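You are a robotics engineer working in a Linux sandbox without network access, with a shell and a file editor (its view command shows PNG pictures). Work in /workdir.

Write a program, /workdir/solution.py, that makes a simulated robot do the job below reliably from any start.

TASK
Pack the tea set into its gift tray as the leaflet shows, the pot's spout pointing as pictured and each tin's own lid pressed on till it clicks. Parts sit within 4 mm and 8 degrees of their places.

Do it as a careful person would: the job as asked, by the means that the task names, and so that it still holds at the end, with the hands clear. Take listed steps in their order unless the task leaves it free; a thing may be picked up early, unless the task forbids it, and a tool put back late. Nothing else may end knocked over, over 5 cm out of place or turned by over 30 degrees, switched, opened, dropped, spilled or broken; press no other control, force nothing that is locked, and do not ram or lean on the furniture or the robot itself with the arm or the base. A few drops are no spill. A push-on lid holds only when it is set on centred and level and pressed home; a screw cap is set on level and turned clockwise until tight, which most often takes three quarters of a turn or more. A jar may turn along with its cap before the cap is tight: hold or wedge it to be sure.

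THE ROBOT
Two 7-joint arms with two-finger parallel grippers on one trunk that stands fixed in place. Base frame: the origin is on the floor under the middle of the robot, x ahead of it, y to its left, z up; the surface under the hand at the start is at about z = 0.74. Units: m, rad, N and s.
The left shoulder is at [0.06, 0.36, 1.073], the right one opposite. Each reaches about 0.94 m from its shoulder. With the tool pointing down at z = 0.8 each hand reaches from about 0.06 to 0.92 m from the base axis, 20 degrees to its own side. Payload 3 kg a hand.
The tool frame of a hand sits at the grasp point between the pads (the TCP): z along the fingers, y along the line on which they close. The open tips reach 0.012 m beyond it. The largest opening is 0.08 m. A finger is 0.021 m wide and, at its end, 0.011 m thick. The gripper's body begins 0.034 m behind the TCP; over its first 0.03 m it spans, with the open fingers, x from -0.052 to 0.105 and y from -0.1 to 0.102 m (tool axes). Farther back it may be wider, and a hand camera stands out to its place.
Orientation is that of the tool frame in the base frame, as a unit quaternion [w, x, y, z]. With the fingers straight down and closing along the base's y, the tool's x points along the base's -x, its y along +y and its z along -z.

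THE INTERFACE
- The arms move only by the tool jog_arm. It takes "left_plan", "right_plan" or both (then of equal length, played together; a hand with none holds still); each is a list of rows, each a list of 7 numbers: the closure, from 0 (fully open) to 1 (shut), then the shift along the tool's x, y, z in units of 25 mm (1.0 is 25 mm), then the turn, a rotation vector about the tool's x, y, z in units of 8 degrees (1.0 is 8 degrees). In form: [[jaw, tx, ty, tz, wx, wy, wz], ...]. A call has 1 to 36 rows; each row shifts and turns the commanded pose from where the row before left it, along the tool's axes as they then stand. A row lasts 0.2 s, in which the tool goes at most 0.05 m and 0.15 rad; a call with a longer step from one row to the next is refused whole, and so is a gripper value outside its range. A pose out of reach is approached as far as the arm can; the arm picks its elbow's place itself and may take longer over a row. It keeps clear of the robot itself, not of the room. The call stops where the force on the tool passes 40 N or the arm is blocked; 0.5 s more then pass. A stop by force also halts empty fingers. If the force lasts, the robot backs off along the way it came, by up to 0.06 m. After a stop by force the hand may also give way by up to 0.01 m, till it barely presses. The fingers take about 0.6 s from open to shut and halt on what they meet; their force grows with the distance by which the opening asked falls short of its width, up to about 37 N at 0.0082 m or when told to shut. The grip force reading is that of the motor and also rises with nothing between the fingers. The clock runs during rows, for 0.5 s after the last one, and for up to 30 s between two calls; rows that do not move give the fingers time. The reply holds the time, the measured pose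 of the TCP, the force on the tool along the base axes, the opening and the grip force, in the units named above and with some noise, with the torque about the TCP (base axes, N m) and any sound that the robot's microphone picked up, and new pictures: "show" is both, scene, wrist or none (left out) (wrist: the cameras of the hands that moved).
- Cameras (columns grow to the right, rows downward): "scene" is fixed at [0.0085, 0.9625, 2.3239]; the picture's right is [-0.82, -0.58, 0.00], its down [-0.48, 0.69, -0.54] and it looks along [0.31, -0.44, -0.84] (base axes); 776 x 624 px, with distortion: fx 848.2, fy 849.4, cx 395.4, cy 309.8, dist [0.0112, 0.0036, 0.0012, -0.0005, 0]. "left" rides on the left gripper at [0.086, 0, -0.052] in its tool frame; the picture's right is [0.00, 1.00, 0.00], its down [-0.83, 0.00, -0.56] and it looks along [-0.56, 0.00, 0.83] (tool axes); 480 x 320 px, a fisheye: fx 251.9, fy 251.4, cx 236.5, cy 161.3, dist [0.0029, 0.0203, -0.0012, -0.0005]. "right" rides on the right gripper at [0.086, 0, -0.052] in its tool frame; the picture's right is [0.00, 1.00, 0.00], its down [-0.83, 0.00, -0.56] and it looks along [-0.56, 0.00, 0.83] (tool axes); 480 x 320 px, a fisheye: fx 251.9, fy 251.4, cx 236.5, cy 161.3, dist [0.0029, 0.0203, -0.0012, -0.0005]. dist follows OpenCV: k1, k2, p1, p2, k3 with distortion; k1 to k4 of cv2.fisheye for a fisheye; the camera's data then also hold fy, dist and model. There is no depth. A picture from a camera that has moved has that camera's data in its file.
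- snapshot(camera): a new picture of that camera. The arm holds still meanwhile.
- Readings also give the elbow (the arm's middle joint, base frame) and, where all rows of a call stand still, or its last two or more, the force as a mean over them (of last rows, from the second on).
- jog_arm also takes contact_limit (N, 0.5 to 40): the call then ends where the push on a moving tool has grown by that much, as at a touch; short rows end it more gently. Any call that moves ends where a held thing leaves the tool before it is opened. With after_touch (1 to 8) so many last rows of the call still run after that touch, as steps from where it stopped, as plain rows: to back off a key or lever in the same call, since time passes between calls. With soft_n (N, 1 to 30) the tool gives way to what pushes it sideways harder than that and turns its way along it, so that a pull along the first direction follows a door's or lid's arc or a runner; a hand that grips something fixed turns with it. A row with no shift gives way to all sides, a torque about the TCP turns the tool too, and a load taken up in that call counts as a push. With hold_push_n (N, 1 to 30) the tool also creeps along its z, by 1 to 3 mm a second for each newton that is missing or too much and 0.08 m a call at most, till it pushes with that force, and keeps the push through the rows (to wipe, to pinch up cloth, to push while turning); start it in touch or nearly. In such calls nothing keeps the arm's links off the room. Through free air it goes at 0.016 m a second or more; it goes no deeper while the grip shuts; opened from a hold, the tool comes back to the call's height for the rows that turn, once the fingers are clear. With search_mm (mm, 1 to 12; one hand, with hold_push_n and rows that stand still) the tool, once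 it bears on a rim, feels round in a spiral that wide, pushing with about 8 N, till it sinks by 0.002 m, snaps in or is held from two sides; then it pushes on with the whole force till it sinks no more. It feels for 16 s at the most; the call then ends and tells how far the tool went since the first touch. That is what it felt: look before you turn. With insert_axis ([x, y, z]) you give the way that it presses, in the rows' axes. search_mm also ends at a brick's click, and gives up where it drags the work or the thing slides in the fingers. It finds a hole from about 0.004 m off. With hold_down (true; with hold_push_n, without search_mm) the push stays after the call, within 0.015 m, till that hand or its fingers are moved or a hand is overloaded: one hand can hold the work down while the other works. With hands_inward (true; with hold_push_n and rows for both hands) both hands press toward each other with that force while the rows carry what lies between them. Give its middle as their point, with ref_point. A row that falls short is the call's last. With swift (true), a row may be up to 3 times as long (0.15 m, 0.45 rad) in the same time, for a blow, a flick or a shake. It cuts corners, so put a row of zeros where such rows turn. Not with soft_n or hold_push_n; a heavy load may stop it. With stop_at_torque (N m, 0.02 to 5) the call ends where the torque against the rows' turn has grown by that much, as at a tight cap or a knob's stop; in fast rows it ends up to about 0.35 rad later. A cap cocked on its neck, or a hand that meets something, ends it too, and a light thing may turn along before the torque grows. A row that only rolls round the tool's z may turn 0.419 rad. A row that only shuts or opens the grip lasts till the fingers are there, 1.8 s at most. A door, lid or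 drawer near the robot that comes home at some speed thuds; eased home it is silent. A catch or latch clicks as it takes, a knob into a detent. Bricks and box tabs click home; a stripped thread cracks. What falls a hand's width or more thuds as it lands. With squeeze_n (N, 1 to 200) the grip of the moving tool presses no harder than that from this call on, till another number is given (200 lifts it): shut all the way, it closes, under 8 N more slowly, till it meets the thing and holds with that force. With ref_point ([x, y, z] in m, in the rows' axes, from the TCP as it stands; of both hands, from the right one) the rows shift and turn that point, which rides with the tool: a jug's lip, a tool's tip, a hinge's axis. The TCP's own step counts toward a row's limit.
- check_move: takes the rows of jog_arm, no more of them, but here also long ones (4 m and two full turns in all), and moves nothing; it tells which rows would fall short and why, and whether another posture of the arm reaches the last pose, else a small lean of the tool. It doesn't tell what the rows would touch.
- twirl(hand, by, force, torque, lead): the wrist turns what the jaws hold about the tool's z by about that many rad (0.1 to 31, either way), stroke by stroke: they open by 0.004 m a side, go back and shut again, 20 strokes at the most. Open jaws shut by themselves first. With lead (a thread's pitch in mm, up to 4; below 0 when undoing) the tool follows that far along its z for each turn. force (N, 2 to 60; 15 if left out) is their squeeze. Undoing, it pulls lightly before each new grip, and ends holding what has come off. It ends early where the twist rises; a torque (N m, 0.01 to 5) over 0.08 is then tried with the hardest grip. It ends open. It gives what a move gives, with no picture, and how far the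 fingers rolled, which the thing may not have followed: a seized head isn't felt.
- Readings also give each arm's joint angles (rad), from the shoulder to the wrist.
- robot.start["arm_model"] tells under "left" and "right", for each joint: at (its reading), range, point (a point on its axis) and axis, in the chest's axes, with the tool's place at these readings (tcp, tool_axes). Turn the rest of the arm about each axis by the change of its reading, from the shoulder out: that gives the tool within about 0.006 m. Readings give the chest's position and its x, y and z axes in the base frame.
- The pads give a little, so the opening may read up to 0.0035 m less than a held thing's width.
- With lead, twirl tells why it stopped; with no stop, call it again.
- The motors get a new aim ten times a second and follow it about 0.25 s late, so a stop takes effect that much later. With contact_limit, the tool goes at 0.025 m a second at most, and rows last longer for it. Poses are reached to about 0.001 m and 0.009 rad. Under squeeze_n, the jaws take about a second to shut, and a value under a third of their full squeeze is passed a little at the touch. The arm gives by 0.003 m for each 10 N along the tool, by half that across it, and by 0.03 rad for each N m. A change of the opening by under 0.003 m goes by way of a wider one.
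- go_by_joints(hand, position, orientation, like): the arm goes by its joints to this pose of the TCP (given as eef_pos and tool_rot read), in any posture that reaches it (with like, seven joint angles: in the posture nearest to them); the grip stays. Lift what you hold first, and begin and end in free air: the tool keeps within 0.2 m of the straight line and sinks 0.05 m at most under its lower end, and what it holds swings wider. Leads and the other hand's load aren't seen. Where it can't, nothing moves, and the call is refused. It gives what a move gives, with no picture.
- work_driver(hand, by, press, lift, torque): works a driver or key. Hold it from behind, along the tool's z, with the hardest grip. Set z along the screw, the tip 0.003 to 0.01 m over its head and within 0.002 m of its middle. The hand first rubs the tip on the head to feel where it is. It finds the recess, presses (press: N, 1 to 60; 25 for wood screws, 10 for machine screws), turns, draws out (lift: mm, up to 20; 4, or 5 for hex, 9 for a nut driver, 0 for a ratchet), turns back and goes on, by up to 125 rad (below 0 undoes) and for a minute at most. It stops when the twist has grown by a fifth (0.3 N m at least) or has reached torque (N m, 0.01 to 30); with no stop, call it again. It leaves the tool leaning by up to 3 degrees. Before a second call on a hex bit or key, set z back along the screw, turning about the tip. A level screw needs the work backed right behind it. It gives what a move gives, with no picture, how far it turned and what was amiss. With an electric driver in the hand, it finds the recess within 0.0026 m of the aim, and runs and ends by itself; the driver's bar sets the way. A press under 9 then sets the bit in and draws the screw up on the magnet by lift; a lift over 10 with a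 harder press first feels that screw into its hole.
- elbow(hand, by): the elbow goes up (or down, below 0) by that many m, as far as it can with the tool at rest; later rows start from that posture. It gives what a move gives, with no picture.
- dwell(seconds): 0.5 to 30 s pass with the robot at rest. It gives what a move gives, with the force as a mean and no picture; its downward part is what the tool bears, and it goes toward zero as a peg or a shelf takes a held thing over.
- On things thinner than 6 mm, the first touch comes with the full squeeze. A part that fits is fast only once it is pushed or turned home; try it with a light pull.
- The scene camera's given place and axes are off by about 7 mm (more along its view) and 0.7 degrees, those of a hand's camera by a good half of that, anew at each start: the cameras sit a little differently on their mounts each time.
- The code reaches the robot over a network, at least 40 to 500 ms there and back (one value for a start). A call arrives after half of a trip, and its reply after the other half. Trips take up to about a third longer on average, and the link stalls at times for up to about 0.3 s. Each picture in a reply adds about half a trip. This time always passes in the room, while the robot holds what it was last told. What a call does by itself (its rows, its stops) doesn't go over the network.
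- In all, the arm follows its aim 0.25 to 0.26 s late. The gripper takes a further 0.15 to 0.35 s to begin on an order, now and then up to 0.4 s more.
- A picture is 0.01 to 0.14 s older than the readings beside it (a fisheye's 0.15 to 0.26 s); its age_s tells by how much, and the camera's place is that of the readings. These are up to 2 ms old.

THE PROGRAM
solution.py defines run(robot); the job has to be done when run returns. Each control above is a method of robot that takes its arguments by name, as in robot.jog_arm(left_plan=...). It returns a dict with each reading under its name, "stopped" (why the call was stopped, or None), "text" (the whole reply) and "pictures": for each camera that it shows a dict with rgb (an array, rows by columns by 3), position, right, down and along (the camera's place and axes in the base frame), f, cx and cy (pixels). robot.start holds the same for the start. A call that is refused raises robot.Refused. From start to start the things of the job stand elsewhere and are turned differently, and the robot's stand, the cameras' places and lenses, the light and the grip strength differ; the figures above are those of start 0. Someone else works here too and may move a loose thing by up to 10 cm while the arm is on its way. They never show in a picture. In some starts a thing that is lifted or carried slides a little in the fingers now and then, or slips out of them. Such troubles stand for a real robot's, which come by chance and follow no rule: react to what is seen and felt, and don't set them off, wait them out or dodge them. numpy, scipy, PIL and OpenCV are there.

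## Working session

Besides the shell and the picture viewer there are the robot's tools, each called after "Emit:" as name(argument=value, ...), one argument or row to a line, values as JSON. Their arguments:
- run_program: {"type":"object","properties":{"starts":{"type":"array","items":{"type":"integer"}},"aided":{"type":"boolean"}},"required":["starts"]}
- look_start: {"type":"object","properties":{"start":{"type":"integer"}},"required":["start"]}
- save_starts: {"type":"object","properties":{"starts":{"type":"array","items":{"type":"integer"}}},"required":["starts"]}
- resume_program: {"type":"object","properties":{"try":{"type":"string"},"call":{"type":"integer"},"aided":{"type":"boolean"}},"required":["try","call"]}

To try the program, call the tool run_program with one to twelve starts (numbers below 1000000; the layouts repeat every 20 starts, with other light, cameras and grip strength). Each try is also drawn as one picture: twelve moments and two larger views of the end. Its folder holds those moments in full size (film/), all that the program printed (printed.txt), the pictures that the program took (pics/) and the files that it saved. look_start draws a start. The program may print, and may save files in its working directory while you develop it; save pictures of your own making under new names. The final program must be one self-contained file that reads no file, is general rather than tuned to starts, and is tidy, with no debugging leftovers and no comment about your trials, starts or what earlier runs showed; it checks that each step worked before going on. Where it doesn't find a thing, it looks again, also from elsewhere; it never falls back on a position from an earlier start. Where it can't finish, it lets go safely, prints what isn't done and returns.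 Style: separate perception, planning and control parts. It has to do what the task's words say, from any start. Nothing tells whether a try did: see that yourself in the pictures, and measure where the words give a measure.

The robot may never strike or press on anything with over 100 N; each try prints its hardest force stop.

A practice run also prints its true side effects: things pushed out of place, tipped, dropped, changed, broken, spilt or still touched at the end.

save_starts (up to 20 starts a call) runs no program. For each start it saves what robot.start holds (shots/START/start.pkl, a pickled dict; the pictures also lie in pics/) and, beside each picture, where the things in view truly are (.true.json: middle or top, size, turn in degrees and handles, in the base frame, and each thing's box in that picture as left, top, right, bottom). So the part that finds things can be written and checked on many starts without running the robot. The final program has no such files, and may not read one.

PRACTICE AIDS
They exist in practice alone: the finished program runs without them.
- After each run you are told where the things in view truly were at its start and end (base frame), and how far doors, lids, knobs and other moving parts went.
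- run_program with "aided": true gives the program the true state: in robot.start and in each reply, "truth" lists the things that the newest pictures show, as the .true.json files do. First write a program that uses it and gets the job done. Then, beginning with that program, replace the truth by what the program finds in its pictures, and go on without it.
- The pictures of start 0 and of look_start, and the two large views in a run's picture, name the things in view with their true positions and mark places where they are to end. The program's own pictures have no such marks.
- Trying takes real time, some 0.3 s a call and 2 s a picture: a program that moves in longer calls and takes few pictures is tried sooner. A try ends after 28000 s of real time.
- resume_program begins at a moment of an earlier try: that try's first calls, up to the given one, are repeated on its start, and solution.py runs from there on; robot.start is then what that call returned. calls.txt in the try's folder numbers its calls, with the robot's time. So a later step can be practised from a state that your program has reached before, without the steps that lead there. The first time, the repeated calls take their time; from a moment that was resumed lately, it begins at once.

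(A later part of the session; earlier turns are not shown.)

```bash
cd /workdir; cat src/85_job.py
```

```text
# ======================================================================================
# Control: the job
# ======================================================================================

class Packer:
    """Packs the parts one by one, checking each step and starting it afresh where it failed."""

    SQUEEZE, LID_SQUEEZE, LID_PUSHES = 15, 30, (10, 20)  # N
    SEEKING = np.concatenate([np.zeros((2, 3)),  # the offsets at which a part is tried in its place, one after another
                              1.3 * MM * radial([180, 60, 300, 0, 120, 240]),
                              2.4 * MM * radial([150, 30, 270, 330, 90, 210])])
    MOST_TRIES, ROUNDS = 10, 4

    def __init__(self, robot):
        self.rig = Rig(robot)
        self.scout = Scout(self.rig)
        self.scene = self.planner = None
        self.tries = Counter()
        self.carried = None  # the move whose part is in the hand
        self.gripped = None  # that part's pose in the tool frame as the fingers closed
        self.doubted = set()  # parts that were hard to make out from right above
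        self.upset = None  # a place around which things may have been knocked

    def run(self):
        """Packs all that it can, checks the tray, and goes round again for whatever is amiss."""
        self.scene = self.scout.survey()
        self.planner = Planner(self.scene, {hand: arm.body for hand, arm in self.rig.arms.items()})
        for _ in range(self.ROUNDS):
            self.tries.clear()
            while part := self.next_part():
                self.tries[part] += 1
                if not self.attempt(self.advance, part):
                    self.clear_up()
            if self.attempt(self.scout.check_tray) and all(part.packed for part in self.scene.parts):
                return

    def next_part(self):
        return next((part for part in self.scene.parts if not part.packed and self.tries[part] < self.MOST_TRIES
                     and (part.base is None or part.base.packed)), None)

    def attempt(self, action, *arguments):
        """Runs an action and backs off if it meets with a setback; tells whether it went well."""
        try:
            action(*arguments)
        except Setback as setback:
            print(f"Setback: {setback}")
            self.back_off(setback)
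            return False
        return True

    def empty_hand(self):
        for release in (self.set_aside, self.set_aside, self.set_aside, self.lower_and_release):
            if self.carried:
                self.attempt(release)

    def clear_up(self):
        """Empties the hand, and looks at what may have been knocked."""
        self.empty_hand()
        if self.upset is not None:
            place, self.upset = self.upset, None
            self.attempt(self.scout.look_around, place)

    def plan(self, choose, part):
        self.planner.hand, self.planner.carried = self.rig.arm.hand, self.carried
        return choose(part)

    def advance(self, part):
        """Looks closely at what is to be moved next for the sake of a part, and moves it."""
        if part.pose is None:
            self.tries[part] += 4
            self.scout.search_table()
        if part.pose is None:
            raise Setback(f"the {part.name} is nowhere to be seen")
        move, looked_at = self.plan(self.planner.next_move, part), {}
        while (subject := move.part if move else part) not in looked_at:
            looked_at[subject] = self.scout.inspect(subject, move and move.hand)
            if subject is part and not part.clicks and self.scene.seated(part, part.pose):
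                part.packed = True
                return
            move = self.plan(self.planner.next_move, part)
        if move is None:
            self.tries[part] += 2
            raise Setback(f"no hand can take the {part.name}")
        tools = [pose @ inverse(move.held) for pose in (move.part.pose, move.target)]
        try:
            self.take(move, looked_at[subject])
            self.deliver(move)
        except Setback as setback:
            self.planner.failed[move.hand] += [] if isinstance(setback, Slipped) else tools
            raise

    def take(self, move, views):
        """Hovers over the part, has a last look at it, goes down round it and grips it."""
        rig, part = self.rig, move.part
        arm, opening = rig.use(move.hand), move.width + 2 * move.gaps[0]
        arm.open_to(opening)
        grasp = part.pose @ inverse(move.held)
        top = part.cloud[:, 2].max() + 0.02 - grasp[2, 3]
        lift = UP * max(top, 0.028, rig.terrain().rise([grasp], opening, margin=6, clearance=6 * MM)[0])
        onward = [grasp, *poses_of(rig.route(move.target @ inverse(move.held), move, start=grasp))]
        rig.approach(shifted(grasp, lift), onward=onward)
        self.confirm(part, arm.look(), views)
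        grasp = part.pose @ inverse(move.held)
        arm.adjust(shifted(grasp, lift), tolerance=1.5 * MM)
        if arm.feel(grasp, arm.SLOW):
            if arm.pose[2, 3] - grasp[2, 3] > 3 * MM:
                raise Bumped(f"the fingers met something on their way down to the {part.name}")
            arm.rise(MM)
        tool = arm.pose
        arm.grip(self.LID_SQUEEZE if part.clicks else self.SQUEEZE)
        if not 0.7 * move.width - MM < arm.width < move.width + 3 * MM:
            arm.open_to(opening, wait=True)
            raise Bumped(f"the fingers did not close on the {part.name} as they should")
        move.held = shifted(move.held, (inverse(tool) @ grasp)[:3, 3] * (1, 0, 1))
        self.carried, self.gripped, arm.heard = move, move.held, ""
        self.scene.unpack(part)

    def confirm(self, part, view, earlier_views):
        """Makes sure that a part is still there, and measures it once more."""
        part.pose = self.scene.remeasure(part, [view, *earlier_views]).pose
        if self.scene.shows(view, part) < (0.12 if part in self.doubted else 0.25):
            self.doubted.add(part)
            raise Setback(f"the {part.name} may no longer be where it was")
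        self.doubted.discard(part)

    def hover(self, move, clearance):
        """The tool's pose over the target at which the hand and the part are that far above everything."""
        tool = move.target @ inverse(move.held)
        load = apply(move.held, move.part.shape.cloud[:300])
        return shifted(tool, UP * self.rig.terrain([move.part]).rise([tool], move.width, load, 6, clearance)[0])

    def holding(self):
        return self.rig.arm.width > 0.4 * self.carried.width

    def check_hold(self):
        if not self.holding():
            raise Slipped(f"the {self.carried.part.name} has left the fingers")

    def sight(self, move):
        """Measures, in one picture, how the part sits in the fingers and where its place is."""
        scene, part = self.scene, move.part
        view = self.rig.arm.look()
        self.check_hold()
        part.pose = view.tool @ self.gripped
        fit = scene.fit_held(part, view)
        if fit.score > 0.2:
            part.pose, move.held = fit.pose, inverse(view.tool) @ fit.pose
        elif move.final:
            raise Setback(f"the {part.name} cannot be made out in the fingers")
        if move.final:
            spin = inverse(scene.goal(part)) @ move.target
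            if not scene.track_tray([view]):
                raise TrayMoved("the tray is not where it was")
            if part.base:
                fit = scene.refit_standing(part.base, [view], 2)
                if fit.score > 0.2:
                    part.base.pose = fit.pose
            move.target = scene.goal(part) @ spin

    def line_up(self, move):
        """Brings the part straight over its target, by sight."""
        arm = self.rig.arm
        for _ in range(3):
            self.sight(move)
            hover = self.hover(move, 12 * MM)
            miss = inverse(hover) @ arm.pose
            if np.linalg.norm((hover - arm.pose)[:2, 3]) < 4 * MM and tilt_of(miss) < 5:
                return
            arm.adjust(hover)

    def deliver(self, move):
        """Carries the part to its target, feels for its place there, and lets go."""
        arm, part = self.rig.arm, move.part
        self.rig.approach(self.hover(move, 12 * MM), move)
        for offset in self.SEEKING if move.final else self.SEEKING[:1]:
            self.line_up(move)
            if self.lower(move, offset) and (not move.snaps or self.press_home()):
                return self.let_go(move)
            arm.follow(([self.hover(move, 12 * MM)], arm.CAREFUL))
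        if move.snaps:  # a lid that goes on nowhere is taken to be upside down
            move.held, self.gripped = (flipped(part.shape, pose) for pose in (move.held, self.gripped))
        raise Setback(f"the {part.name} does not go down into its place")

    def lower(self, move, offset):
        """Lowers the part till it bears on something; tells whether that is at about the height of its target."""
        arm = self.rig.arm
        tool = move.target @ inverse(move.held)
        above, below = (4 * MM, 8 * MM) if move.final else (12 * MM, 20 * MM)
        arm.adjust(shifted(self.hover(move, 4 * MM), offset))
        touched = arm.feel(shifted(tool, offset - below * UP))
        self.check_hold()
        return arm.heard_click() or touched and arm.pose[2, 3] - tool[2, 3] < above

    def press_home(self):
        """Pushes the lid in the hand down onto its tin; tells whether it clicked."""
        arm = self.rig.arm
        for force in self.LID_PUSHES:
            arm.push(force)
            if arm.heard_click():
                return True
        return False

    def let_go(self, move):
        """Opens the fingers a little, draws them straight up and sees whether the part sits as it should."""
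        scene, arm, part = self.scene, self.rig.arm, move.part
        part.pose = arm.pose @ move.held
        arm.open_to(move.width + 2 * move.gaps[1], wait=True)
        self.carried = None
        if move.snaps:
            scene.join(part)
            part = part.base
        arm.rise(0.045, arm.GUARDED)
        if move.final:
            view = arm.look()
            scene.track_tray([view])
            fit = scene.remeasure(part, [view])
            part.packed = fit.score > 0.3 and scene.seated(part, fit.pose)
            part.pose = fit.pose if part.packed else part.pose

    def back_off(self, setback):
        """Takes the hand up from where a step failed, and notes what has to be looked at again."""
        arm = self.rig.arm
        if isinstance(setback, (Slipped, Bumped)):
            self.upset = arm.pose[:3, 3]
        with suppress(Setback):
            if self.carried and self.carried.snaps and arm.heard_click():
                self.let_go(self.carried)
            elif arm.pose[2, 3] < self.scene.board_top + 0.12:
                arm.rise(0.04)
        with suppress(Setback):
            arm.settle(3)
        if self.carried and not self.holding():
            self.carried.part.pose, self.carried, self.upset = None, None, arm.pose[:3, 3]
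        if isinstance(setback, TrayMoved):
            with suppress(Setback):
                self.scout.follow_tray()

    def set_aside(self):
        """Stands the part in the hand on a free spot of the board."""
        part = self.carried.part
        part.pose = self.rig.arm.pose @ self.carried.held
        move = self.plan(self.planner.onto_board, part)
        if move is None:
            return self.lower_and_release()
        self.carried = move
        try:
            self.deliver(move)
        except Setback:
            self.planner.failed[move.hand].append(move.target @ inverse(move.held))
            raise

    def lower_and_release(self):
        """The last resort: sets what the hand holds down right under it."""
        arm, move = self.rig.arm, self.carried
        arm.feel(shifted(arm.pose, UP * (self.scene.table_top - arm.pose[2, 3])), arm.SLOW)
        move.final, self.upset = False, arm.pose[:3, 3]
        self.let_go(move)

    def finish(self):
        """Empties the hands, takes them away and prints what is not done."""
        self.empty_hand()
        for hand in list(self.rig.out):
            with suppress(Setback):
                self.rig.park(hand)
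        undone = [part.name for part in (self.scene.parts if self.scene else leaflet_parts()) if not part.packed]
        print("Not packed: " + ", ".join(undone) if undone else "The tea set is packed.")


def run(robot):
    packer = Packer(robot)
    try:
        packer.run()
    except Setback as setback:
        print(f"Stopping: {setback}")
    finally:
        packer.finish()
```

```bash
cd /workdir; cat src/55_moves.py; cat dev_tail.py
```

```text
# ======================================================================================
# Planning: moves
# ======================================================================================

MOST_LEAN, MOST_ROLL = 62, 13  # degrees from straight down, and of the closing line from level
FINGER_GAP = 3 * MM  # the least by which each open finger stands off a part


@dataclass
class Move:
    """One hand takes a part and sets it down at the target pose."""
    part: Part
    hand: str
    held: np.ndarray  # the part's pose in the tool frame
    width: float
    gaps: tuple  # how far each finger stands off, when taking and when leaving
    target: np.ndarray
    final: bool  # whether the target is the part's place in the tray

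    @property
    def snaps(self):
        """Whether the move is to end with the click of a lid."""
        return self.final and self.part.clicks


def slant_costs(ups):
    """For upward directions in tool axes: a cost for the hand's lean and its closing line's; infinite past bounds."""
    lean = np.degrees(np.arccos(np.clip(-ups[..., 2], -1, 1)))
    roll = np.degrees(np.arcsin(np.clip(abs(ups[..., 1]), 0, 1)))
    return np.where((lean < MOST_LEAN) & (roll < MOST_ROLL), lean / 12 + roll / 3, np.inf)


def room_costs(room):
    return np.where(room > 0, np.interp(room, (2, 4, 6, 10), (3, 1.2, 0.5, 0)), np.inf)


def reach_costs(body, tools):
    """A cost that grows as a joint nears its limit, at the poses or on the way down to them."""
    spare = body.solve(np.r_[tools, pose_of(position=0.06 * UP) @ tools]).reshape(2, -1).min(0)
    return np.where(spare > 0.04, np.interp(spare, (0.04, 0.15, 0.4), (4, 1.5, 0)), np.inf)


def repeat_costs(tools, failed):
    """A cost for each likeness to a tool pose that has failed."""
    return sum(1.5 * np.exp(-((tools - pose)[:, :3] ** 2 @ (3, 3, 3, 1000)).sum(1)) for pose in failed)


def grasp_attitudes(shape, pose):
    """Tool axes, in the shape's frame, that close across its axis, and those that close along it."""
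    tilted = tilt_of(pose) > 3
    level = heading_of(np.cross(UP, pose[2, :3])) % 10 if tilted else 0
    headings = (0, 180) if shape.long else np.arange(0, 360, 10) + level
    pitches = np.arange(-180, 180, 5) if tilted else (0, -10, 10, -20, 20, -30, 30, 45)
    across = Rotation.from_euler("ZY", list(itertools.product(headings, pitches)), degrees=True).as_matrix() @ DOWN
    ends = list(itertools.product(headings, (-90, 90)))
    along = Rotation.from_euler("ZX", ends, degrees=True).as_matrix() @ DOWN
    return [rotations[np.isfinite(slant_costs(pose[2, :3] @ rotations))] for rotations in (across, along)]


def grasps_of(shape, pose):
    """The grasps that suit a shape at that pose: tool poses in the shape's frame, their widths and their costs."""
    across, along = grasp_attitudes(shape, pose)
    kinds = [(across, *grip) for grip in shape.grips] + [(along, shape.height / 2, 5 * MM)] * shape.is_tin
    tools, widths, costs = [], [], []
    for rank, (rotations, height, depth) in enumerate(kinds):
        x, y, z = np.moveaxis((shape.cloud - height * UP).astype(np.float32) @ rotations.astype(np.float32), -1, 0)
        swept = (abs(x) < 11.5 * MM) & (z < 12.5 * MM - depth)
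        bearing = swept & (abs(x) < 6 * MM) & (abs(z) < 4 * MM)
        near, far = (y * swept).max(1), (-y * swept).max(1)
        good = ((np.maximum(near, far) < (abs(y) * bearing).max(1) + 1.5 * MM) & (abs(near - far) < 1.5 * MM)
                & (z.min(1) + depth > -31 * MM) & (near + far < OPENING - 4 * FINGER_GAP))
        tools += [pose_of(rotation, height * UP - depth * rotation[:, 2]) for rotation in rotations[good]]
        widths.append((near + far)[good])
        costs.append(rank + abs(rotations[good, 2, 0]))
    return np.reshape(tools, (-1, 4, 4)), np.concatenate(widths), np.concatenate(costs)


def stances_of(pose):
    """The rotations in which to set a part down, with their costs: upright, nearer upright, or as it lies."""
    tilt = tilt_of(pose)
    axes = [unit(np.cross(UP, pose[2, :3]))] if 1 < tilt < 170 else radial(np.arange(0, 360, 60))
    leans = [lean for lean in (12, 24, 60, 90, 105) if 35 < tilt - lean < 2 * MOST_LEAN - 10]
    stances = [(np.eye(3), 0)] + [(turn(axis, -lean), lean / 5) for axis in axes for lean in leans]
    return stances + [(pose[:3, :3], 30)] * int(tilt > 45)


def distinct(poses):
    """The indices of the different poses, and for each pose its number among those."""
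    keys = poses[:, :3].round(4).reshape(-1, 12) @ np.sqrt(np.arange(2, 14))
    return np.unique(keys.round(9), return_index=True, return_inverse=True)[1:]


class Planner:
    """Chooses the next move: straight into the tray if it can, else by way of a free spot on the board."""

    def __init__(self, scene, bodies):
        self.scene, self.bodies = scene, bodies
        self.hand = None  # the one that is out over the table
        self.carried = None  # the move whose part is in that hand
        self.failed = {hand: [] for hand in bodies}  # tool poses of moves that came to nothing

    def takes(self, part, terrain):
        """The grasps for which there is room where the part lies, with their widths, costs and margins."""
        if self.carried:
            return [np.array([value]) for value in (inverse(self.carried.held), self.carried.width, 0, 2)]
        grasps, widths, costs = grasps_of(part.shape, part.pose)
        sag = (part.cloud[:, 2] - self.scene.ground(part.cloud)).min()
        sag = 0 if self.scene.on_tray(part) else np.clip(sag, -3 * MM, 3 * MM)
        tools = shifted(part.pose, -sag * UP) @ grasps
        room = terrain.room(tools, widths + 2 * FINGER_GAP)
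        costs = costs + slant_costs(tools[:, 2, :3]) + room_costs(room)
        return [values[room > 0] for values in (grasps, widths, costs, room)]

    def best_move(self, part, targets, penalties, final):
        """The cheapest pairing of a grasp and a target for which there is room and reach at both ends."""
        terrain = Terrain(self.scene, self.scene.known(but=[part]))
        grasps, widths, costs, rooms = self.takes(part, terrain)
        if not len(grasps) or not len(targets):
            return None
        taking = part.pose @ grasps
        ups, which = np.unique(targets[:, 2, :3].round(6), axis=0, return_inverse=True)
        alike = targets[:, :3, :3].reshape(-1, 9) @ (taking[:, :3, :1] * grasps[:, None, :3, 0]).reshape(-1, 9).T
        pairs = (costs + slant_costs(ups @ grasps[:, :3, :3]).T)[which] + penalties[:, None] + 0.2 * (1 - alike)
        order = np.flatnonzero(np.isfinite(pairs))
        order = order[np.argsort(pairs.flat[order])[:30000]]
        for first in range(0, len(order), 3000):
            target, grasp = np.unravel_index(order[first:first + 3000], pairs.shape)
            leaving = targets[target] @ grasps[grasp]
            index, back = distinct(leaving)
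            room = terrain.room(leaving[index], widths[grasp][index] + 2 * FINGER_GAP)[back]
            total = pairs[target, grasp] + room_costs(room)
            fitting = np.argsort(total)[:(room > 0).sum()]
            for group in np.split(fitting, [300]):
                hand, best = self.best_reach(taking[grasp[group]], leaving[group], total[group])
                if hand:
                    k = group[best]
                    gaps = [FINGER_GAP + (margin - 2) * MM / 2 for margin in (rooms[grasp[k]], room[k])]
                    held, width = inverse(grasps[grasp[k]]), widths[grasp[k]]
                    return Move(part, hand, held, width, gaps, targets[target[k]], final)
        return None

    def best_reach(self, taking, leaving, costs):
        """The hand and the index of the pair of tool poses that cost least with reach counted in, or Nones."""
        best, least = (None, None), np.inf
        if len(costs):
            tools = np.r_[taking, leaving]
            index, back = distinct(tools)
            for hand in [self.hand] if self.carried else HANDS:
                extra = reach_costs(self.bodies[hand], tools[index]) + repeat_costs(tools[index], self.failed[hand])
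                total = costs + extra[back].reshape(2, -1).sum(0) + 0.8 * (hand != self.hand)
                if total.min() < least:
                    best, least = (hand, total.argmin()), total.min()
        return best

    def into_tray(self, part):
        goal = self.scene.goal(part)
        if any(overlapping(Solid(part.shape, goal), other) for other in self.scene.known(but=[part, part.base])):
            return None
        targets = np.array([spun(goal, angle) for angle in range(0, 360, part.shape.period or 10)])
        return self.best_move(part, targets, np.zeros(len(targets)), final=True)

    def free_spots(self, part, shun):
        """Places on the board that have room, and that a hand which can pack the part reaches; with their costs."""
        scene, plan = self.scene, self.scene.plan
        heights = Terrain(scene, scene.known(but=[part])).heights[2]
        level = abs(heights - scene.board_top) < MM
        inset, clear = (cv2.distanceTransform(mask.astype(np.uint8), cv2.DIST_L2, 3) * plan.cell
                        for mask in (level, heights < scene.board_top + MM))
        goal = scene.goal(part)[:3, 3]
        costs = 50 * np.clip(0.08 - clear, 0, None) + 3 * np.linalg.norm(plan.xy - goal[:2], axis=-1)
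        costs[inset < np.hypot(*part.shape.cloud[:, :2].T).max() + 12 * MM] = np.inf
        for point in shun:
            costs += 60 * np.clip(0.12 - np.linalg.norm(plan.xy - point[:2], axis=-1), 0, None)
        packers = [body for body in self.bodies.values() if body.reaches(goal + 0.03 * UP)]
        spots = []
        while len(spots) < 20 and np.isfinite(costs.min()):
            cost, spot = costs.min(), np.r_[plan.xy.reshape(-1, 2)[costs.argmin()], scene.board_top]
            costs[np.linalg.norm(plan.xy - spot[:2], axis=-1) < 0.035] = np.inf
            if any(body.reaches(spot + 0.03 * UP) for body in packers):
                spots.append((spot, cost))
        return spots

    def onto_board(self, part, shun=()):
        """A move that leaves a part at a free spot, upright or at least more nearly so."""
        wanted = heading_of(self.scene.goal(part)[:3, 0])
        spare = 4 * MM if self.carried else 0  # the fingers may reach past a part that has slid in them
        spots, targets, penalties = self.free_spots(part, shun), [], []
        for (stance, penalty), angle in itertools.product(stances_of(part.pose), range(-180, 180, 20)):
            rotation = turn("z", wanted + angle) @ stance
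            lowest = ((part.shape.cloud - part.shape.centre) @ rotation[2]).min()
            targets += [placed(part.shape, rotation, spot + (spare - lowest) * UP) for spot, _ in spots]
            penalties += [cost + penalty + abs(wrapped(angle, part.shape.period or 1)) / 90 for _, cost in spots]
        return self.best_move(part, np.array(targets), np.array(penalties), final=False)

    def hemmed_in_by(self, part):
        """A part beside the tray that could no longer be taken once this one is packed, if there is one."""
        packed = [other for other in self.scene.known(but=[part]) if not self.scene.astray(other)]
        coming = Solid(part.shape, self.scene.goal(part))
        near = self.scene.around(coming.middle, [part, *packed], 0.16)
        if near:
            before, after = Terrain(self.scene, packed), Terrain(self.scene, [*packed, coming])
            for other in near:
                if not len(self.takes(other, after)[0]) and len(self.takes(other, before)[0]):
                    return other
        return None

    def next_move(self, part):
        """The move that brings a part nearer to being packed, which may be to clear another out of its way."""
        goal = self.scene.goal(part)[:3, 3]
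        later = self.hemmed_in_by(part)
        move = later and self.onto_board(later, shun=[goal, later.middle]) or self.into_tray(part)
        neighbours = [other for point in (goal, part.middle) for other in self.scene.around(point, but=[part])
                      if self.scene.astray(other)]
        neighbours.sort(key=lambda other: min(np.linalg.norm(other.middle - point) for point in (goal, part.middle)))
        if move is None and not any(self.scene.on_tray(other) for other in neighbours):
            move = self.onto_board(part, shun=[part.middle] if tilt_of(part.pose) < 10 else [])
        for other in neighbours:
            move = move or self.onto_board(other, shun=[goal, part.middle])
        return move


# ---- development logging (not part of the final program)
import pickle, time, traceback
FLIP_TEST=True
LOG=dict(views=[],events=[],text=[]); SHEET=[]; T0=time.time(); DEV={}
TN={'pot':'small clay pot','lid of the pot':'small clay pot lid','jug':'cream sharing jug','scoop':'bamboo leaf scoop','tortoise':'clay tortoise',**{f'{c} tin':f'small {c} tin' for c in('red','green','black')},**{f'lid of the {c} tin':f'{c} tin lid' for c in('red','green','black')}}
def tname(p): return TN.get(p.name) or p.name.split('(')[1][:-1]+' tasting cup'
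def short(p): return p.name.replace('lid of the ','L-').replace(' tin','T').replace(' ','')[:8]
def say(*a): LOG['text'].append('%4.0f '%(time.time()-T0)+' '.join(map(str,a)))
def mm(v): return '('+','.join('%.1f'%x for x in np.ravel(v)/MM)+')'
def vs_truth(p,pose,view):
    tt=[t for t in (getattr(view,'truth',None) or []) if t['name']==tname(p)]
    if not tt or pose is None: return ''
    m=apply(pose,p.shape.centre); t=min(tt,key=lambda t:np.linalg.norm(m-t['centre']))
    return 'err%s tilt %.0f/%.0f'%(mm(m-t['centre']),tilt_of(pose),t.get('tilt',0))+(' yaw %.0f'%wrapped(heading_of(pose[:3,0])-t['yaw'],p.shape.period) if p.shape.period else '')
def crop(v,solids,point,label,half=.05,size=200):
    c=v.project(point); r=half*v.focal[0]/np.linalg.norm(v.eye-point); k=size/2/r
    M=np.array([[k,0,size/2-k*c[0]],[0,k,size/2-k*c[1]]])
    im=np.clip(cv2.warpAffine(v.balanced*130,M,(size,size),flags=cv2.INTER_CUBIC),0,255).astype(np.uint8)
    for s in solids:
        if s.pose is None: continue
        p=s.shape.outline(apply(inverse(s.pose),v.eye))[0]
        for a in (v.project(apply(s.pose,p))@M[:,:2].T+M[:,2])[::2]: cv2.circle(im,tuple(int(round(x)) for x in a),0,(0,255,255),-1)
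    cv2.putText(im,label,(2,12),0,.42,(255,255,0),1); SHEET.append(im)
def state(sc): return dict(tray=sc.tray,names=[p.name for p in sc.parts],poses=[p.pose for p in sc.parts],packed=[p.packed for p in sc.parts])
def wrap(cls,name):
    def deco(f):
        old=getattr(cls,name); setattr(cls,name,lambda self,*a,**k:f(old,self,*a,**k))
    return deco
@wrap(Arm,'look')
def _(old,self):
    r=self._call(self.robot.snapshot,camera=self.hand); pic=r['pictures'][self.hand]; v=View(pic,self.camera,self.width); v.truth=r.get('truth'); v.id=len(LOG['views']); DEV['view']=v
    LOG['views'].append(dict(pic={**pic,'rgb':cv2.imencode('.jpg',np.asarray(pic['rgb']),[cv2.IMWRITE_JPEG_QUALITY,96,cv2.IMWRITE_JPEG_SAMPLING_FACTOR,cv2.IMWRITE_JPEG_SAMPLING_FACTOR_444])[1]},hand=self.hand,width=self.width,truth=v.truth,pose=self.pose@inverse(self.bias)))
    self.bias=self.bias@inverse(self.pose)@v.tool; return v
@wrap(Arm,'_call')
def _(old,self,control,**o):
    try: r=old(self,control,**o)
    except Setback as e: say('   REFUSED',e); raise
    o={k:v for k,v in o.items() if 'plan' not in k}
    if r.get('heard') or 'hold_push_n' in o or (r.get('stopped') and 'as much as' not in r['stopped']): say('   reply',o,r.get('stopped'),'heard',r.get('heard'),'F',self.reading('force'),'at',mm(self.pose[:3,3]),'w %.1f'%(self.width/MM))
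    if r.get('truth'):
        for t in r['truth']:
            if 'cup' not in t['name']:
                c=DEV.setdefault('seen',{}).get(t['name']); DEV['seen'][t['name']]=np.array(t['centre']); m=DEV['packer'].carried or DEV.get('last'); DEV['last']=m
                if c is not None and np.linalg.norm(c-t['centre'])>.005 and not (m and tname(m.part)==t['name']): say('   TRUTH moved',t['name'],c,t['centre'])
    LOG.setdefault('joints',[]).append((time.time()-T0,r.get('clock'),self.hand,self.pose,self.reading('joint angles'),self.reading('elbow'),self.width))
    return r
@wrap(Arm,'raise_elbow')
def _(old,self):
    a,j=self.elbow_sway(),self.reading('joint angles'); old(self); say('   elbow',self.hand,'%.2f>%.2f'%(a,self.elbow_sway()),np.round(j,1),np.round(self.reading('joint angles'),1))
@wrap(Arm,'can_follow')
def _(old,self,path):
    ok=old(self,path)
    if not ok:
        try: t=self.robot.check_move(**{f"{self.hand}_plan": self._rows(path,stride=1.0,swivel=1.0)+self._still(1)})['text']
        except Exception as e: t=repr(e)
        say('   CANNOT',self.hand,np.round(self.reading('joint angles'),1),'to',path[-1][:3,3].round(2),'roll %.0f'%self.body.roll(path[-1]),t.replace('\n',' ')[:330])
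    return ok
@wrap(Arm,'feel')
def _(old,self,goal,*a,**k):
    t=old(self,goal,*a,**k)
    if t or a[:1]!=(self.GUARDED,): say('   feel touched',t,'miss',mm((self.pose-goal)[:3,3]),'F',self.reading('force'))
    return t
@wrap(Arm,'grip')
def _(old,self,f):
    old(self,f); say('   grip w %.1f f %.1f'%(self.width/MM,self.reading('grasp_force')))
def fitlog(kind):
    def f(old,self,part,views,*a,**k):
        vs=views if isinstance(views,list) else [views]; before=part.pose; st=state(self); r=old(self,part,views,*a,**k); res=part if r is None else r
        LOG['events'].append(dict(kind=kind,part=self.parts.index(part),views=[v.id for v in vs],state=st,pose=res.pose,score=res.score,args=a,kw=k))
        if kind=='review' and not k.get('thorough') and res.pose is not None and not st['packed'][self.parts.index(part)]: return r
        if kind=='refit' and DEV.get('inreview'): return r
        d=mm(apply(res.pose,part.shape.centre)-apply(before,part.shape.centre)) if res.pose is not None else 'GONE'
        say('  ',kind,short(part),'v%d %.2f moved'%(vs[0].id,res.score),d,'tilt %.0f'%tilt_of(res.pose) if res.pose is not None else '',vs_truth(part,res.pose,vs[0]))
        if len(SHEET)<200: crop(vs[0],[res],apply(before,part.shape.centre),'%s %s %.2f v%d'%(kind[:4],short(part),res.score,vs[0].id))
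        return r
    return f
wrap(Scene,'remeasure')(fitlog('refit')); wrap(Scene,'fit_held')(fitlog('held'))
@wrap(Scene,'review')
def _(old,self,*a,**k):
    DEV['inreview']=1
    try: return old(self,*a,**k)
    finally: DEV['inreview']=0
wrap(Scene,'review')(fitlog('review'))
@wrap(Scene,'examine')
def _(old,self,shape,place,views,but=()):
    st=state(self); r=old(self,shape,place,views,but); p=next(p for p in self.parts if p.shape is shape)
    LOG['events'].append(dict(kind='examine',part=self.parts.index(p),views=[v.id for v in views],state=st,place=place,but=[self.parts.index(b) for b in but],pose=r.pose,score=r.score))
    if not DEV.get('inreview'): say('   examine',short(p),'v%d'%views[0].id,np.round(place[:2],2),'%.2f'%r.score,'' if r.pose is None else 'tilt %.0f'%tilt_of(r.pose),vs_truth(p,r.pose,views[0]))
    return r
@wrap(Scene,'track_tray')
def _(old,self,views):
    t=self.tray; st=state(self); ok=old(self,views); LOG['events'].append(dict(kind='track',views=[v.id for v in views],state=st,tray=self.tray,ok=ok))
    say('   track v%d'%views[0].id,ok,mm((self.tray-t)[:3,3]),'yaw %.1f'%heading_of(self.tray[:3,0])); return ok
@wrap(Scene,'seated')
def _(old,self,part,pose):
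    ok=old(self,part,pose); m=inverse(self.goal(part))@pose
    if np.linalg.norm(m[:3,3])<.03: say('   seated',short(part),ok,mm(m[:3,3]),'tilt %.1f yaw %.1f'%(tilt_of(m),wrapped(heading_of(m[:3,0]),part.shape.period or 1)))
    return ok
@wrap(Scout,'survey')
def _(old,self):
    sc=old(self); say('survey',sc.tray[:3,3].round(4),len(LOG['views']),'views;',' '.join('%s %.2f%s'%(short(p),p.score,'' if p.pose is not None and tilt_of(p.pose)<3 else '!' if p.pose is None else ' t%.0f'%tilt_of(p.pose)) for p in sc.parts))
    if FLIP_TEST:
        k=int(abs(sum(self.rig.arms['left'].robot.start['left_eef_pos']))*1e4)%9; lid=[p for p in sc.parts if p.clicks][k%3]
        if k<3 and lid.pose is not None and tilt_of(lid.pose)<30: lid.pose=flipped(lid.shape,lid.pose); say('FLIP TEST',lid.name); print('FLIP TEST',lid.name)
    LOG['survey']=dict(state(sc),board=sc.board,board_half=sc.board_half,colourful=sc.colourful,leaflet=sc.leaflet); return sc
@wrap(Packer,'attempt')
def _(old,self,f,*a):
    say('==',f.__name__ if f.__name__!='<lambda>' else 'check' if not a else '',*[short(p) if isinstance(p,Part) else np.round(p,2) for p in a]); return old(self,f,*a)
@wrap(Packer,'back_off')
def _(old,self,e):
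    say('   SETBACK',type(e).__name__,e); return old(self,e)
@wrap(Arm,'untwist')
def _(old,self):
    j=self.reading('joint angles'); old(self); say('   untwist',self.hand,np.round(j,1),np.round(self.reading('joint angles'),1))
@wrap(Packer,'take')
def _(old,self,m,views):
    a,b=m.part.pose@inverse(m.held),m.target@inverse(m.held)
    say('   move',short(m.part),m.hand,'final' if m.final else 'SPOT '+str(m.target[:2,3].round(2)),'from',m.part.middle[:2].round(2),'pitch %.0f>%.0f head %.0f>%.0f w %.1f gaps'%(*[np.sign(x[2,0])*(180-tilt_of(x)) for x in(a,b)],*[heading_of(-x[:3,0]) for x in(a,b)],m.width/MM),mm(m.gaps))
    return old(self,m,views)
@wrap(Scout,'check_tray')
def _(old,self):
    old(self); say('  ',' '.join('%s %.2f%s'%(short(p),p.score,'' if p.packed else '!') for p in self.scene.parts))
@wrap(Packer,'run')
def _(old,self):
    DEV['packer']=self; return old(self)
_run=run
def run(robot):
    try: _run(robot)
    except BaseException: print(traceback.format_exc()[-900:]); say(traceback.format_exc())
    p=DEV['packer']; LOG['cameras']={h:(a.camera.mount,a.camera.error,a.camera.grey) for h,a in p.rig.arms.items()}; LOG['start']={k:v for k,v in robot.start.items() if k!='pictures'}
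    if p.scene: LOG['end']=state(p.scene)
    DEV['fin']=time.time(); say('end: cpu %.0f s, %d views'%(time.process_time(),len(LOG['views']))); print(LOG['text'][-1])
    open('dev.txt','w').write('\n'.join(LOG['text'])+'\n'); pickle.dump(LOG,open('log.pkl','wb'))
    for k in range(0,len(SHEET),48):
        S=SHEET[k:k+48]; S+=[S[0]*0]*(-len(S)%8); cv2.imwrite('sheet%d.png'%(k//48),np.vstack([np.hstack(S[i:i+8]) for i in range(0,len(S),8)])[...,::-1])
```

```bash
cd /workdir; cat src/70_arm.py src/80_scout.py
```

```text
# ======================================================================================
# Control: the arms
# ======================================================================================

class Setback(Exception):
    """A step that did not go as planned; the job goes on from a fresh look."""


class Slipped(Setback):
    pass


class Bumped(Setback):
    pass


class OutOfReach(Setback):
    pass


class TrayMoved(Setback):
    pass


class Arm:
    """Moves one hand along poses and keeps its latest readings."""

    SHIFT_UNIT, TURN_UNIT, MOST_ROWS = 0.025, np.radians(8), 36
    FAST, LADEN, CAREFUL, GUARDED, SLOW, CREEP = 0.045, 0.03, 0.012, 0.005, 0.003, 0.0012  # metres per row

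    def __init__(self, robot, hand):
        self.robot, self.hand = robot, hand
        self.readings = dict(robot.start)
        self.heard = ""
        self.jaw = 0.0
        self.bias = np.eye(4)  # from the tool's pose as read to its pose as the latest picture has it
        self.body = Kinematics(robot.start, hand)
        self.camera = Camera(inverse(self.pose) @ given_pose(robot.start["pictures"][hand]))

    def reading(self, name):
        return self.readings[f"{self.hand}_{name}"]

    def _call(self, control, **arguments):
        try:
            reply = control(**arguments)
        except self.robot.Refused as refusal:
            raise OutOfReach(str(refusal)) from refusal
        self.readings.update(reply)
        self.heard += str(reply.get("heard", ""))
        return reply

    @property
    def pose(self):
        w, x, y, z = self.reading("tool_rot")
        return pose_of(Rotation.from_quat([x, y, z, w]).as_matrix(), self.reading("eef_pos")) @ self.bias

    @property
    def width(self):
        return self.reading("grip_width")

    def heard_click(self):
        return "snap" in self.heard or "click" in self.heard

    def _rows(self, path, stride, start=None, swivel=0.13):
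        rows, here = [], self.pose if start is None else start
        for goal in path:
            rotation, shift = here[:3, :3], goal[:3, 3] - here[:3, 3]
            spin = Rotation.from_matrix(rotation.T @ goal[:3, :3]).as_rotvec()
            count = int(np.ceil(max(np.linalg.norm(shift) / stride, np.linalg.norm(spin) / swivel) - 1e-6))
            for _ in range(count):
                rows.append([self.jaw, *rotation.T @ shift / count / self.SHIFT_UNIT, *spin / count / self.TURN_UNIT])
                rotation = rotation @ Rotation.from_rotvec(spin / count).as_matrix()
            here = goal
        return [[float(value) for value in row] for row in rows]

    def _still(self, count):
        return [[float(self.jaw), 0.0, 0.0, 0.0, 0.0, 0.0, 0.0]] * count

    def _play(self, rows, **options):
        """Runs the rows. Returns whether they ended at a touch, and raises a Setback on any other stop."""
        for first in range(0, len(rows), self.MOST_ROWS):
            plan = {f"{self.hand}_plan": rows[first:first + self.MOST_ROWS]}
            reason = self._call(self.robot.jog_arm, **plan, **options)["stopped"]
            if reason is None:
                continue
            if "as much as was asked" in reason:
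                return True
            raise (Slipped if "left the tool" in reason else Bumped)(reason.split(";")[0])
        return False

    def can_follow(self, path):
        rows = self._rows(path, stride=1.0, swivel=1.0) + self._still(1)
        try:
            text = self.robot.check_move(**{f"{self.hand}_plan": rows})["text"]
        except self.robot.Refused:
            return False
        return "fall short" not in text

    def follow(self, *legs, settle=2):
        """Moves along legs, each a list of poses with its stride, pausing between them so as to cut no corner."""
        rows, here = [], self.pose
        for path, stride in legs:
            leg, here = self._rows(path, stride, here), path[-1]
            rows += self._still(1 if rows and leg else 0) + leg
        self._play(rows + self._still(settle))
        miss = inverse(here) @ self.pose
        if np.linalg.norm(miss[:3, 3]) > 0.012 or Rotation.from_matrix(miss[:3, :3]).magnitude() > 0.08:
            raise OutOfReach(f"the {self.hand} hand fell short of its aim")

    def settle(self, rows=1):
        self._play(self._still(rows))

    def adjust(self, goal, tolerance=0.8 * MM):
        """Brings the hand to a pose close by, taking up the play of its joints."""
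        for _ in range(3):
            miss = inverse(goal) @ self.pose
            if np.linalg.norm(miss[:3, 3]) < tolerance and Rotation.from_matrix(miss[:3, :3]).magnitude() < 0.015:
                return
            self.follow(([goal], self.CAREFUL), settle=1)

    def feel(self, goal, stride=CREEP, force=3.0):
        """Moves slowly towards a pose; tells whether it touched something on the way."""
        return self._play(self._rows([goal], stride), contact_limit=force)

    def open_to(self, width, wait=False):
        self.jaw = float(np.clip(1 - width / OPENING, 0, 1))
        if wait:
            self._play(self._still(3))

    def grip(self, force):
        self.jaw = 1.0
        self._play(self._still(3), squeeze_n=force)

    def push(self, force):
        """Presses along the fingers with that force."""
        self._play(self._still(10), hold_push_n=force)

    def rise(self, by, stride=CAREFUL):
        self.follow(([shifted(self.pose, by * UP)], stride))

    def elbow_sway(self):
        """How far the elbow stands beside the upright plane through the shoulder and the wrist."""
        wrist = apply(self.pose, np.array([0, 0, -0.21])) - self.body.shoulder
        return abs(unit(np.cross(UP, wrist)) @ (self.reading("elbow") - self.body.shoulder))

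    def raise_elbow(self):
        self._call(self.robot.elbow, hand=self.hand, by=0.3)

    def twisted(self):
        """Whether the upper arm has turned over, as it may when it passes through the upright."""
        return abs(self.reading("joint angles")[2]) > 1.3

    def untwist(self):
        """Goes by the joints to the resting pose, in the plain posture."""
        rest = self.body.rest
        x, y, z, w = Rotation.from_matrix(rest[:3, :3]).as_quat().tolist()
        self._call(self.robot.go_by_joints, hand=self.hand, position=rest[:3, 3].tolist(), orientation=[w, x, y, z],
                   like=self.body.plain_posture(rest[None])[0].tolist())

    def look(self):
        reply = self._call(self.robot.snapshot, camera=self.hand)
        view = View(reply["pictures"][self.hand], self.camera, self.width)
        self.bias = self.bias @ inverse(self.pose) @ view.tool
        return view


def poses_of(legs):
    return [pose for path, _ in legs for pose in path]


class Rig:
    """Both arms: one works over the table while the other waits at the side."""

    def __init__(self, robot):
        self.arms = {hand: Arm(robot, hand) for hand in HANDS}
        self.out = set(HANDS)
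        self.arm = self.arms["left"]
        self.scene = None

    def use(self, hand):
        for other in self.out - {hand}:
            self.park(other)
        self.arm, self.out = self.arms[hand], {hand}
        return self.arm

    def park(self, hand, move=None):
        """Takes a hand to its resting pose at the side, and the arm to its plain posture."""
        arm = self.arm = self.arms[hand]
        try:
            arm.follow(*self.route(arm.body.rest, move), settle=0)
        except OutOfReach:
            if arm.pose[2, 3] < arm.body.rest[2, 3] - 0.08:
                raise
            arm.untwist()
        if arm.twisted():
            arm.untwist()

    def terrain(self, but=()):
        return Terrain(self.scene, self.scene.known(but))

    def route(self, goal, move=None, start=None):
        """The legs of a free way to a pose, for the empty hand or for one that carries out a move."""
        arm = self.arm
        start = arm.pose if start is None else start
        if self.scene is None:
            return [(arm.body.glide(start, goal), arm.FAST)]
        load = apply(move.held, move.part.shape.cloud[:300]) if move else None
        up, across, down = self.terrain([move.part] if move else []).route(arm.body, start, goal, arm.width, load)
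        return [(up, arm.CAREFUL), (across, arm.LADEN if move else arm.FAST), (down, arm.CAREFUL)]

    def way_to(self, goal, move=None, onward=()):
        """A route that the arm is known to be able to follow, and to follow on from through some further poses."""
        arm = self.arm
        if arm.elbow_sway() > 0.1:
            arm.raise_elbow()
        for last_try in (not arm.twisted(), True):
            legs = self.route(goal, move)
            if arm.can_follow([*poses_of(legs), *onward]):
                return legs
            if last_try:
                raise OutOfReach(f"the {arm.hand} hand has no way to {goal[:3, 3].round(2)}")
            self.park(arm.hand, move)

    def approach(self, goal, move=None, onward=()):
        """Travels to a pose close above things, feeling its way on the last stretch down."""
        self.arm.follow(*self.way_to(goal, move, onward)[:-1], settle=0)
        if self.arm.pose[2, 3] > goal[2, 3] + 3 * MM and self.arm.feel(goal, self.arm.GUARDED, force=5):
            raise Bumped("the hand met something on its way down")
        self.arm.settle()

    def look_at(self, point, distance, heading, pitch):
        """A view of a point, with the hand as much higher or as much more aslant as it needs; None if out of reach."""
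        arm, mount = self.arm, self.arm.camera.mount
        rotation = attitude(heading, pitch)
        pose = pose_of(rotation, point - rotation @ (mount[:3, 3] + distance * mount[:3, 2]))
        sideways = radial(arm.body.bearing(point) + 90)
        poses = np.array([nudged(pose, np.r_[0, 0, 0, np.radians(lean) * sideways], point)
                          for lean in (0, 10, -10, 20, -20, 30, -30, 40)])
        if self.scene:
            poses[:, 2, 3] += np.maximum(self.terrain().rise(poses, OPENING), 0)
        if arm.jaw < 1:
            arm.open_to(OPENING)
        for pose in poses[arm.body.solve(poses) > 0.08][:2]:
            with suppress(OutOfReach):
                arm.follow(*self.way_to(pose))
                return arm.look()
        return None


# ======================================================================================
# Control: looking around
# ======================================================================================

class Scout:
    """Takes the hand cameras to where they can tell what the scene still lacks."""

    def __init__(self, rig):
        self.rig, self.scene = rig, None

    def survey(self):
        """Finds the tray, calibrates both cameras on it, and finds everything around it."""
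        rig = self.rig
        rig.use("left")
        tray, views = self.find_tray([(0.5, y, TRAY_TOP) for y in (0.25, 0.0, 0.5, -0.25)], range(0, 360, 3))
        centre = tray[:3, 3] + (0.08, -0.04, 0)
        for hand in HANDS:
            rig.use(hand)
            views += self.calibrate(tray)
            views += self.scan(centre, (0.23, 0.55), 0.27, [hand])
        scene = self.scene
        scene.find_board(views)
        scene.find_leaflet(views)
        self.find(views, centre, (0.36, 0.66))
        scene.map_clutter(views)
        self.search_table()
        return scene

    def find_tray(self, lookouts, headings):
        """Looks down at one place after another till the tray shows; returns its pose and the views."""
        views = []
        for point in lookouts:
            views += filter(None, [self.rig.look_at(np.array(point), 0.41, 0, 15)])
            tray = spot_tray(views, headings) if len(views) > 1 else None
            if tray is not None:
                tray, share = fit_tray(views, tray, (10, 6, 4, 3))
                if share > 0.3:
                    return tray, views
        raise Setback("the tray is nowhere to be seen")

    def calibrate(self, tray):
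        """Measures how the camera of the hand in use sits on its mount, from views of the tray from all round."""
        arm = self.rig.arm
        side = arm.body.side
        point = tray[:3, 3] + (0, 0.08 * side, 0)
        views, share = [], 0
        for looks in (((0.18, 0, -5), (0.22, 60, 10), (0.24, -60, 25), (0.2, -125, 5)),
                      ((0.25, -90, 10), (0.2, -30, 0), (0.25, 30, 20))):
            views += filter(None, [self.rig.look_at(point, far, heading * side, pitch) for far, heading, pitch in looks])
            if len(views) > 2:
                tray, share = fit_tray(views, tray, (14, 10, 7, 5, 3, 2, 2, 1.5), calibrate=True)
            if share > 0.7:
                arm.camera.grey = board_grey(views, tray)
                self.scene = self.rig.scene = self.scene or Scene(tray)
                return views
        raise Setback(f"the {arm.hand} camera could not be calibrated")

    def nearer_hand(self, point):
        return "left" if point[1] > self.scene.tray[1, 3] - 0.04 else "right"

    def scan(self, centre, half_size, height, hands=HANDS):
        """Views that cover a region from that height."""
        counts = np.maximum(np.round(2 * np.array(half_size) / (height * np.array([0.9, 0.7]))), (1, 2)).astype(int)
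        xs, ys = (centre[i] + half_size[i] * ((2 * np.arange(n) + 1) / n - 1) for i, n in enumerate(counts))
        points = [np.array([x, y, self.scene.board_top]) for i, x in enumerate(xs) for y in ys[::(-1) ** i]]
        views = []
        for hand in sorted(hands, key=lambda hand: hand not in self.rig.out):
            for point in (point for point in points if self.nearer_hand(point) == hand):
                self.rig.use(hand)
                views += filter(None, [self.rig.look_at(point, height / 0.95, 0, 15)])
        return views

    def close_views(self, point, hand=None):
        """Two close views of a point from different sides."""
        hand = hand or self.nearer_hand(point)
        views = []
        for hand in (hand, *(other for other in HANDS if other != hand)):
            arm = self.rig.use(hand)
            bearing = arm.body.bearing(point)
            first = 1 if arm.body.roll(arm.pose) > bearing else -1
            for side in (first, -first):
                tries = (self.rig.look_at(point, 0.16, bearing + side * heading, 0) for heading in (45, 90, 20))
                views += itertools.islice(filter(None, tries), 1)
            if len(views) > 1:
                break
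        return views

    def find(self, views, centre, half_size):
        """Finds the missing parts in a region: plain cases in the given views, the others from close by."""
        scene = self.scene
        leads = [(scene.fit_upright(shape, place, views), place) for shape, place in scene.leads(views, centre, half_size, 4)]
        scene.assign([fit for fit, _ in leads], scene.SURE)
        doubtful, visited = [], []
        for lead, place in sorted(leads, key=lambda lead: -lead[0].score):
            lacking = sum(part.shape is lead.shape for part in scene.missing())
            rivals = sum(fit.shape is lead.shape and fit.score > max(0.5, 2 * lead.score) for fit in doubtful)
            fresh = all(np.linalg.norm(place - earlier) > 0.03 for earlier in visited)
            if lacking > rivals and fresh and not scene.around(place, radius=0.02):
                visited.append(place)
                close = self.close_views(np.r_[place, scene.ground(place) + 0.015])
                fits = [scene.examine(shape, spot, close) for shape, spot in scene.leads(close, place, 0.04, 1)] if close else []
                scene.assign(fits, scene.SURE)
                doubtful += fits
        scene.assign(doubtful, scene.LIKELY)

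    def search_table(self):
        """Looks for what is missing: for a lid on its own pot or tin, and then closely all over the table."""
        scene = self.scene
        for lid in [part for part in scene.missing() if part.base and part.base.packed]:
            place = scene.goal(lid)[:3, 3]
            if views := self.close_views(place):
                scene.assign([scene.examine(lid.shape, place, views)], scene.CLEAR)
        centre, half_size = scene.tray[:3, 3] + (0.08, -0.04, 0), (0.3, 0.65)
        if scene.missing():
            self.find(self.scan(centre, half_size, 0.21), centre, half_size)

    def look_around(self, place):
        """Checks on everything round about a place, and looks for what has gone: there, and then everywhere."""
        scene = self.scene
        views = self.scan(place, (0.12, 0.12), 0.22)
        if within(scene.tray, TRAY_HALF + 0.03, place) and not scene.track_tray(views):
            self.follow_tray()
        for part in scene.around(place):
            scene.review(part, views, thorough=False)
        self.find(views, place, 0.18)
        scene.map_clutter(views)
        self.search_table()

    def inspect(self, part, hand=None):
        """Measures a part from close by and checks on its neighbours; returns the views."""
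        scene, place, known = self.scene, part.middle, len(self.scene.known())
        views = self.close_views(place, hand)
        if not views:
            raise OutOfReach(f"no camera gets near the {part.name}")
        if scene.on_tray(part):
            scene.track_tray(views)
        for other in [part, *scene.around(place, but=[part], radius=0.11)]:
            if not other.packed or other is part:
                scene.review(other, views, thorough=other is part)
        if len(scene.known()) < known:
            self.look_around(place)
            raise Setback("things have been moved")
        scene.map_clutter(views)
        return views

    def follow_tray(self):
        """Finds the tray again after it was moved."""
        old = self.scene.tray
        lookouts = [old[:3, 3] + (0, y, 0) for y in (0.1, -0.1, 0.3, -0.3)]
        tray, views = self.find_tray(lookouts, heading_of(old[:3, 0]) + np.arange(-90, 90, 3))
        self.scene.move_tray(shifted(tray, (old - tray)[2, 3] * UP))
        self.scene.track_tray(views)

    def check_tray(self):
        """Goes over the tray from close by, to see that all that was packed still sits in its place."""
        scene = self.scene
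        for x in (0.12, 0, -0.12):
            views = self.close_views(apply(scene.tray, np.array([x, 0, 0.01])))
            if views and not scene.track_tray(views):
                self.follow_tray()
            for part in scene.known():
                if part.packed and abs(apply(inverse(scene.tray), part.middle)[0] - x) < 0.06:
                    scene.review(part, views, thorough=False)
```

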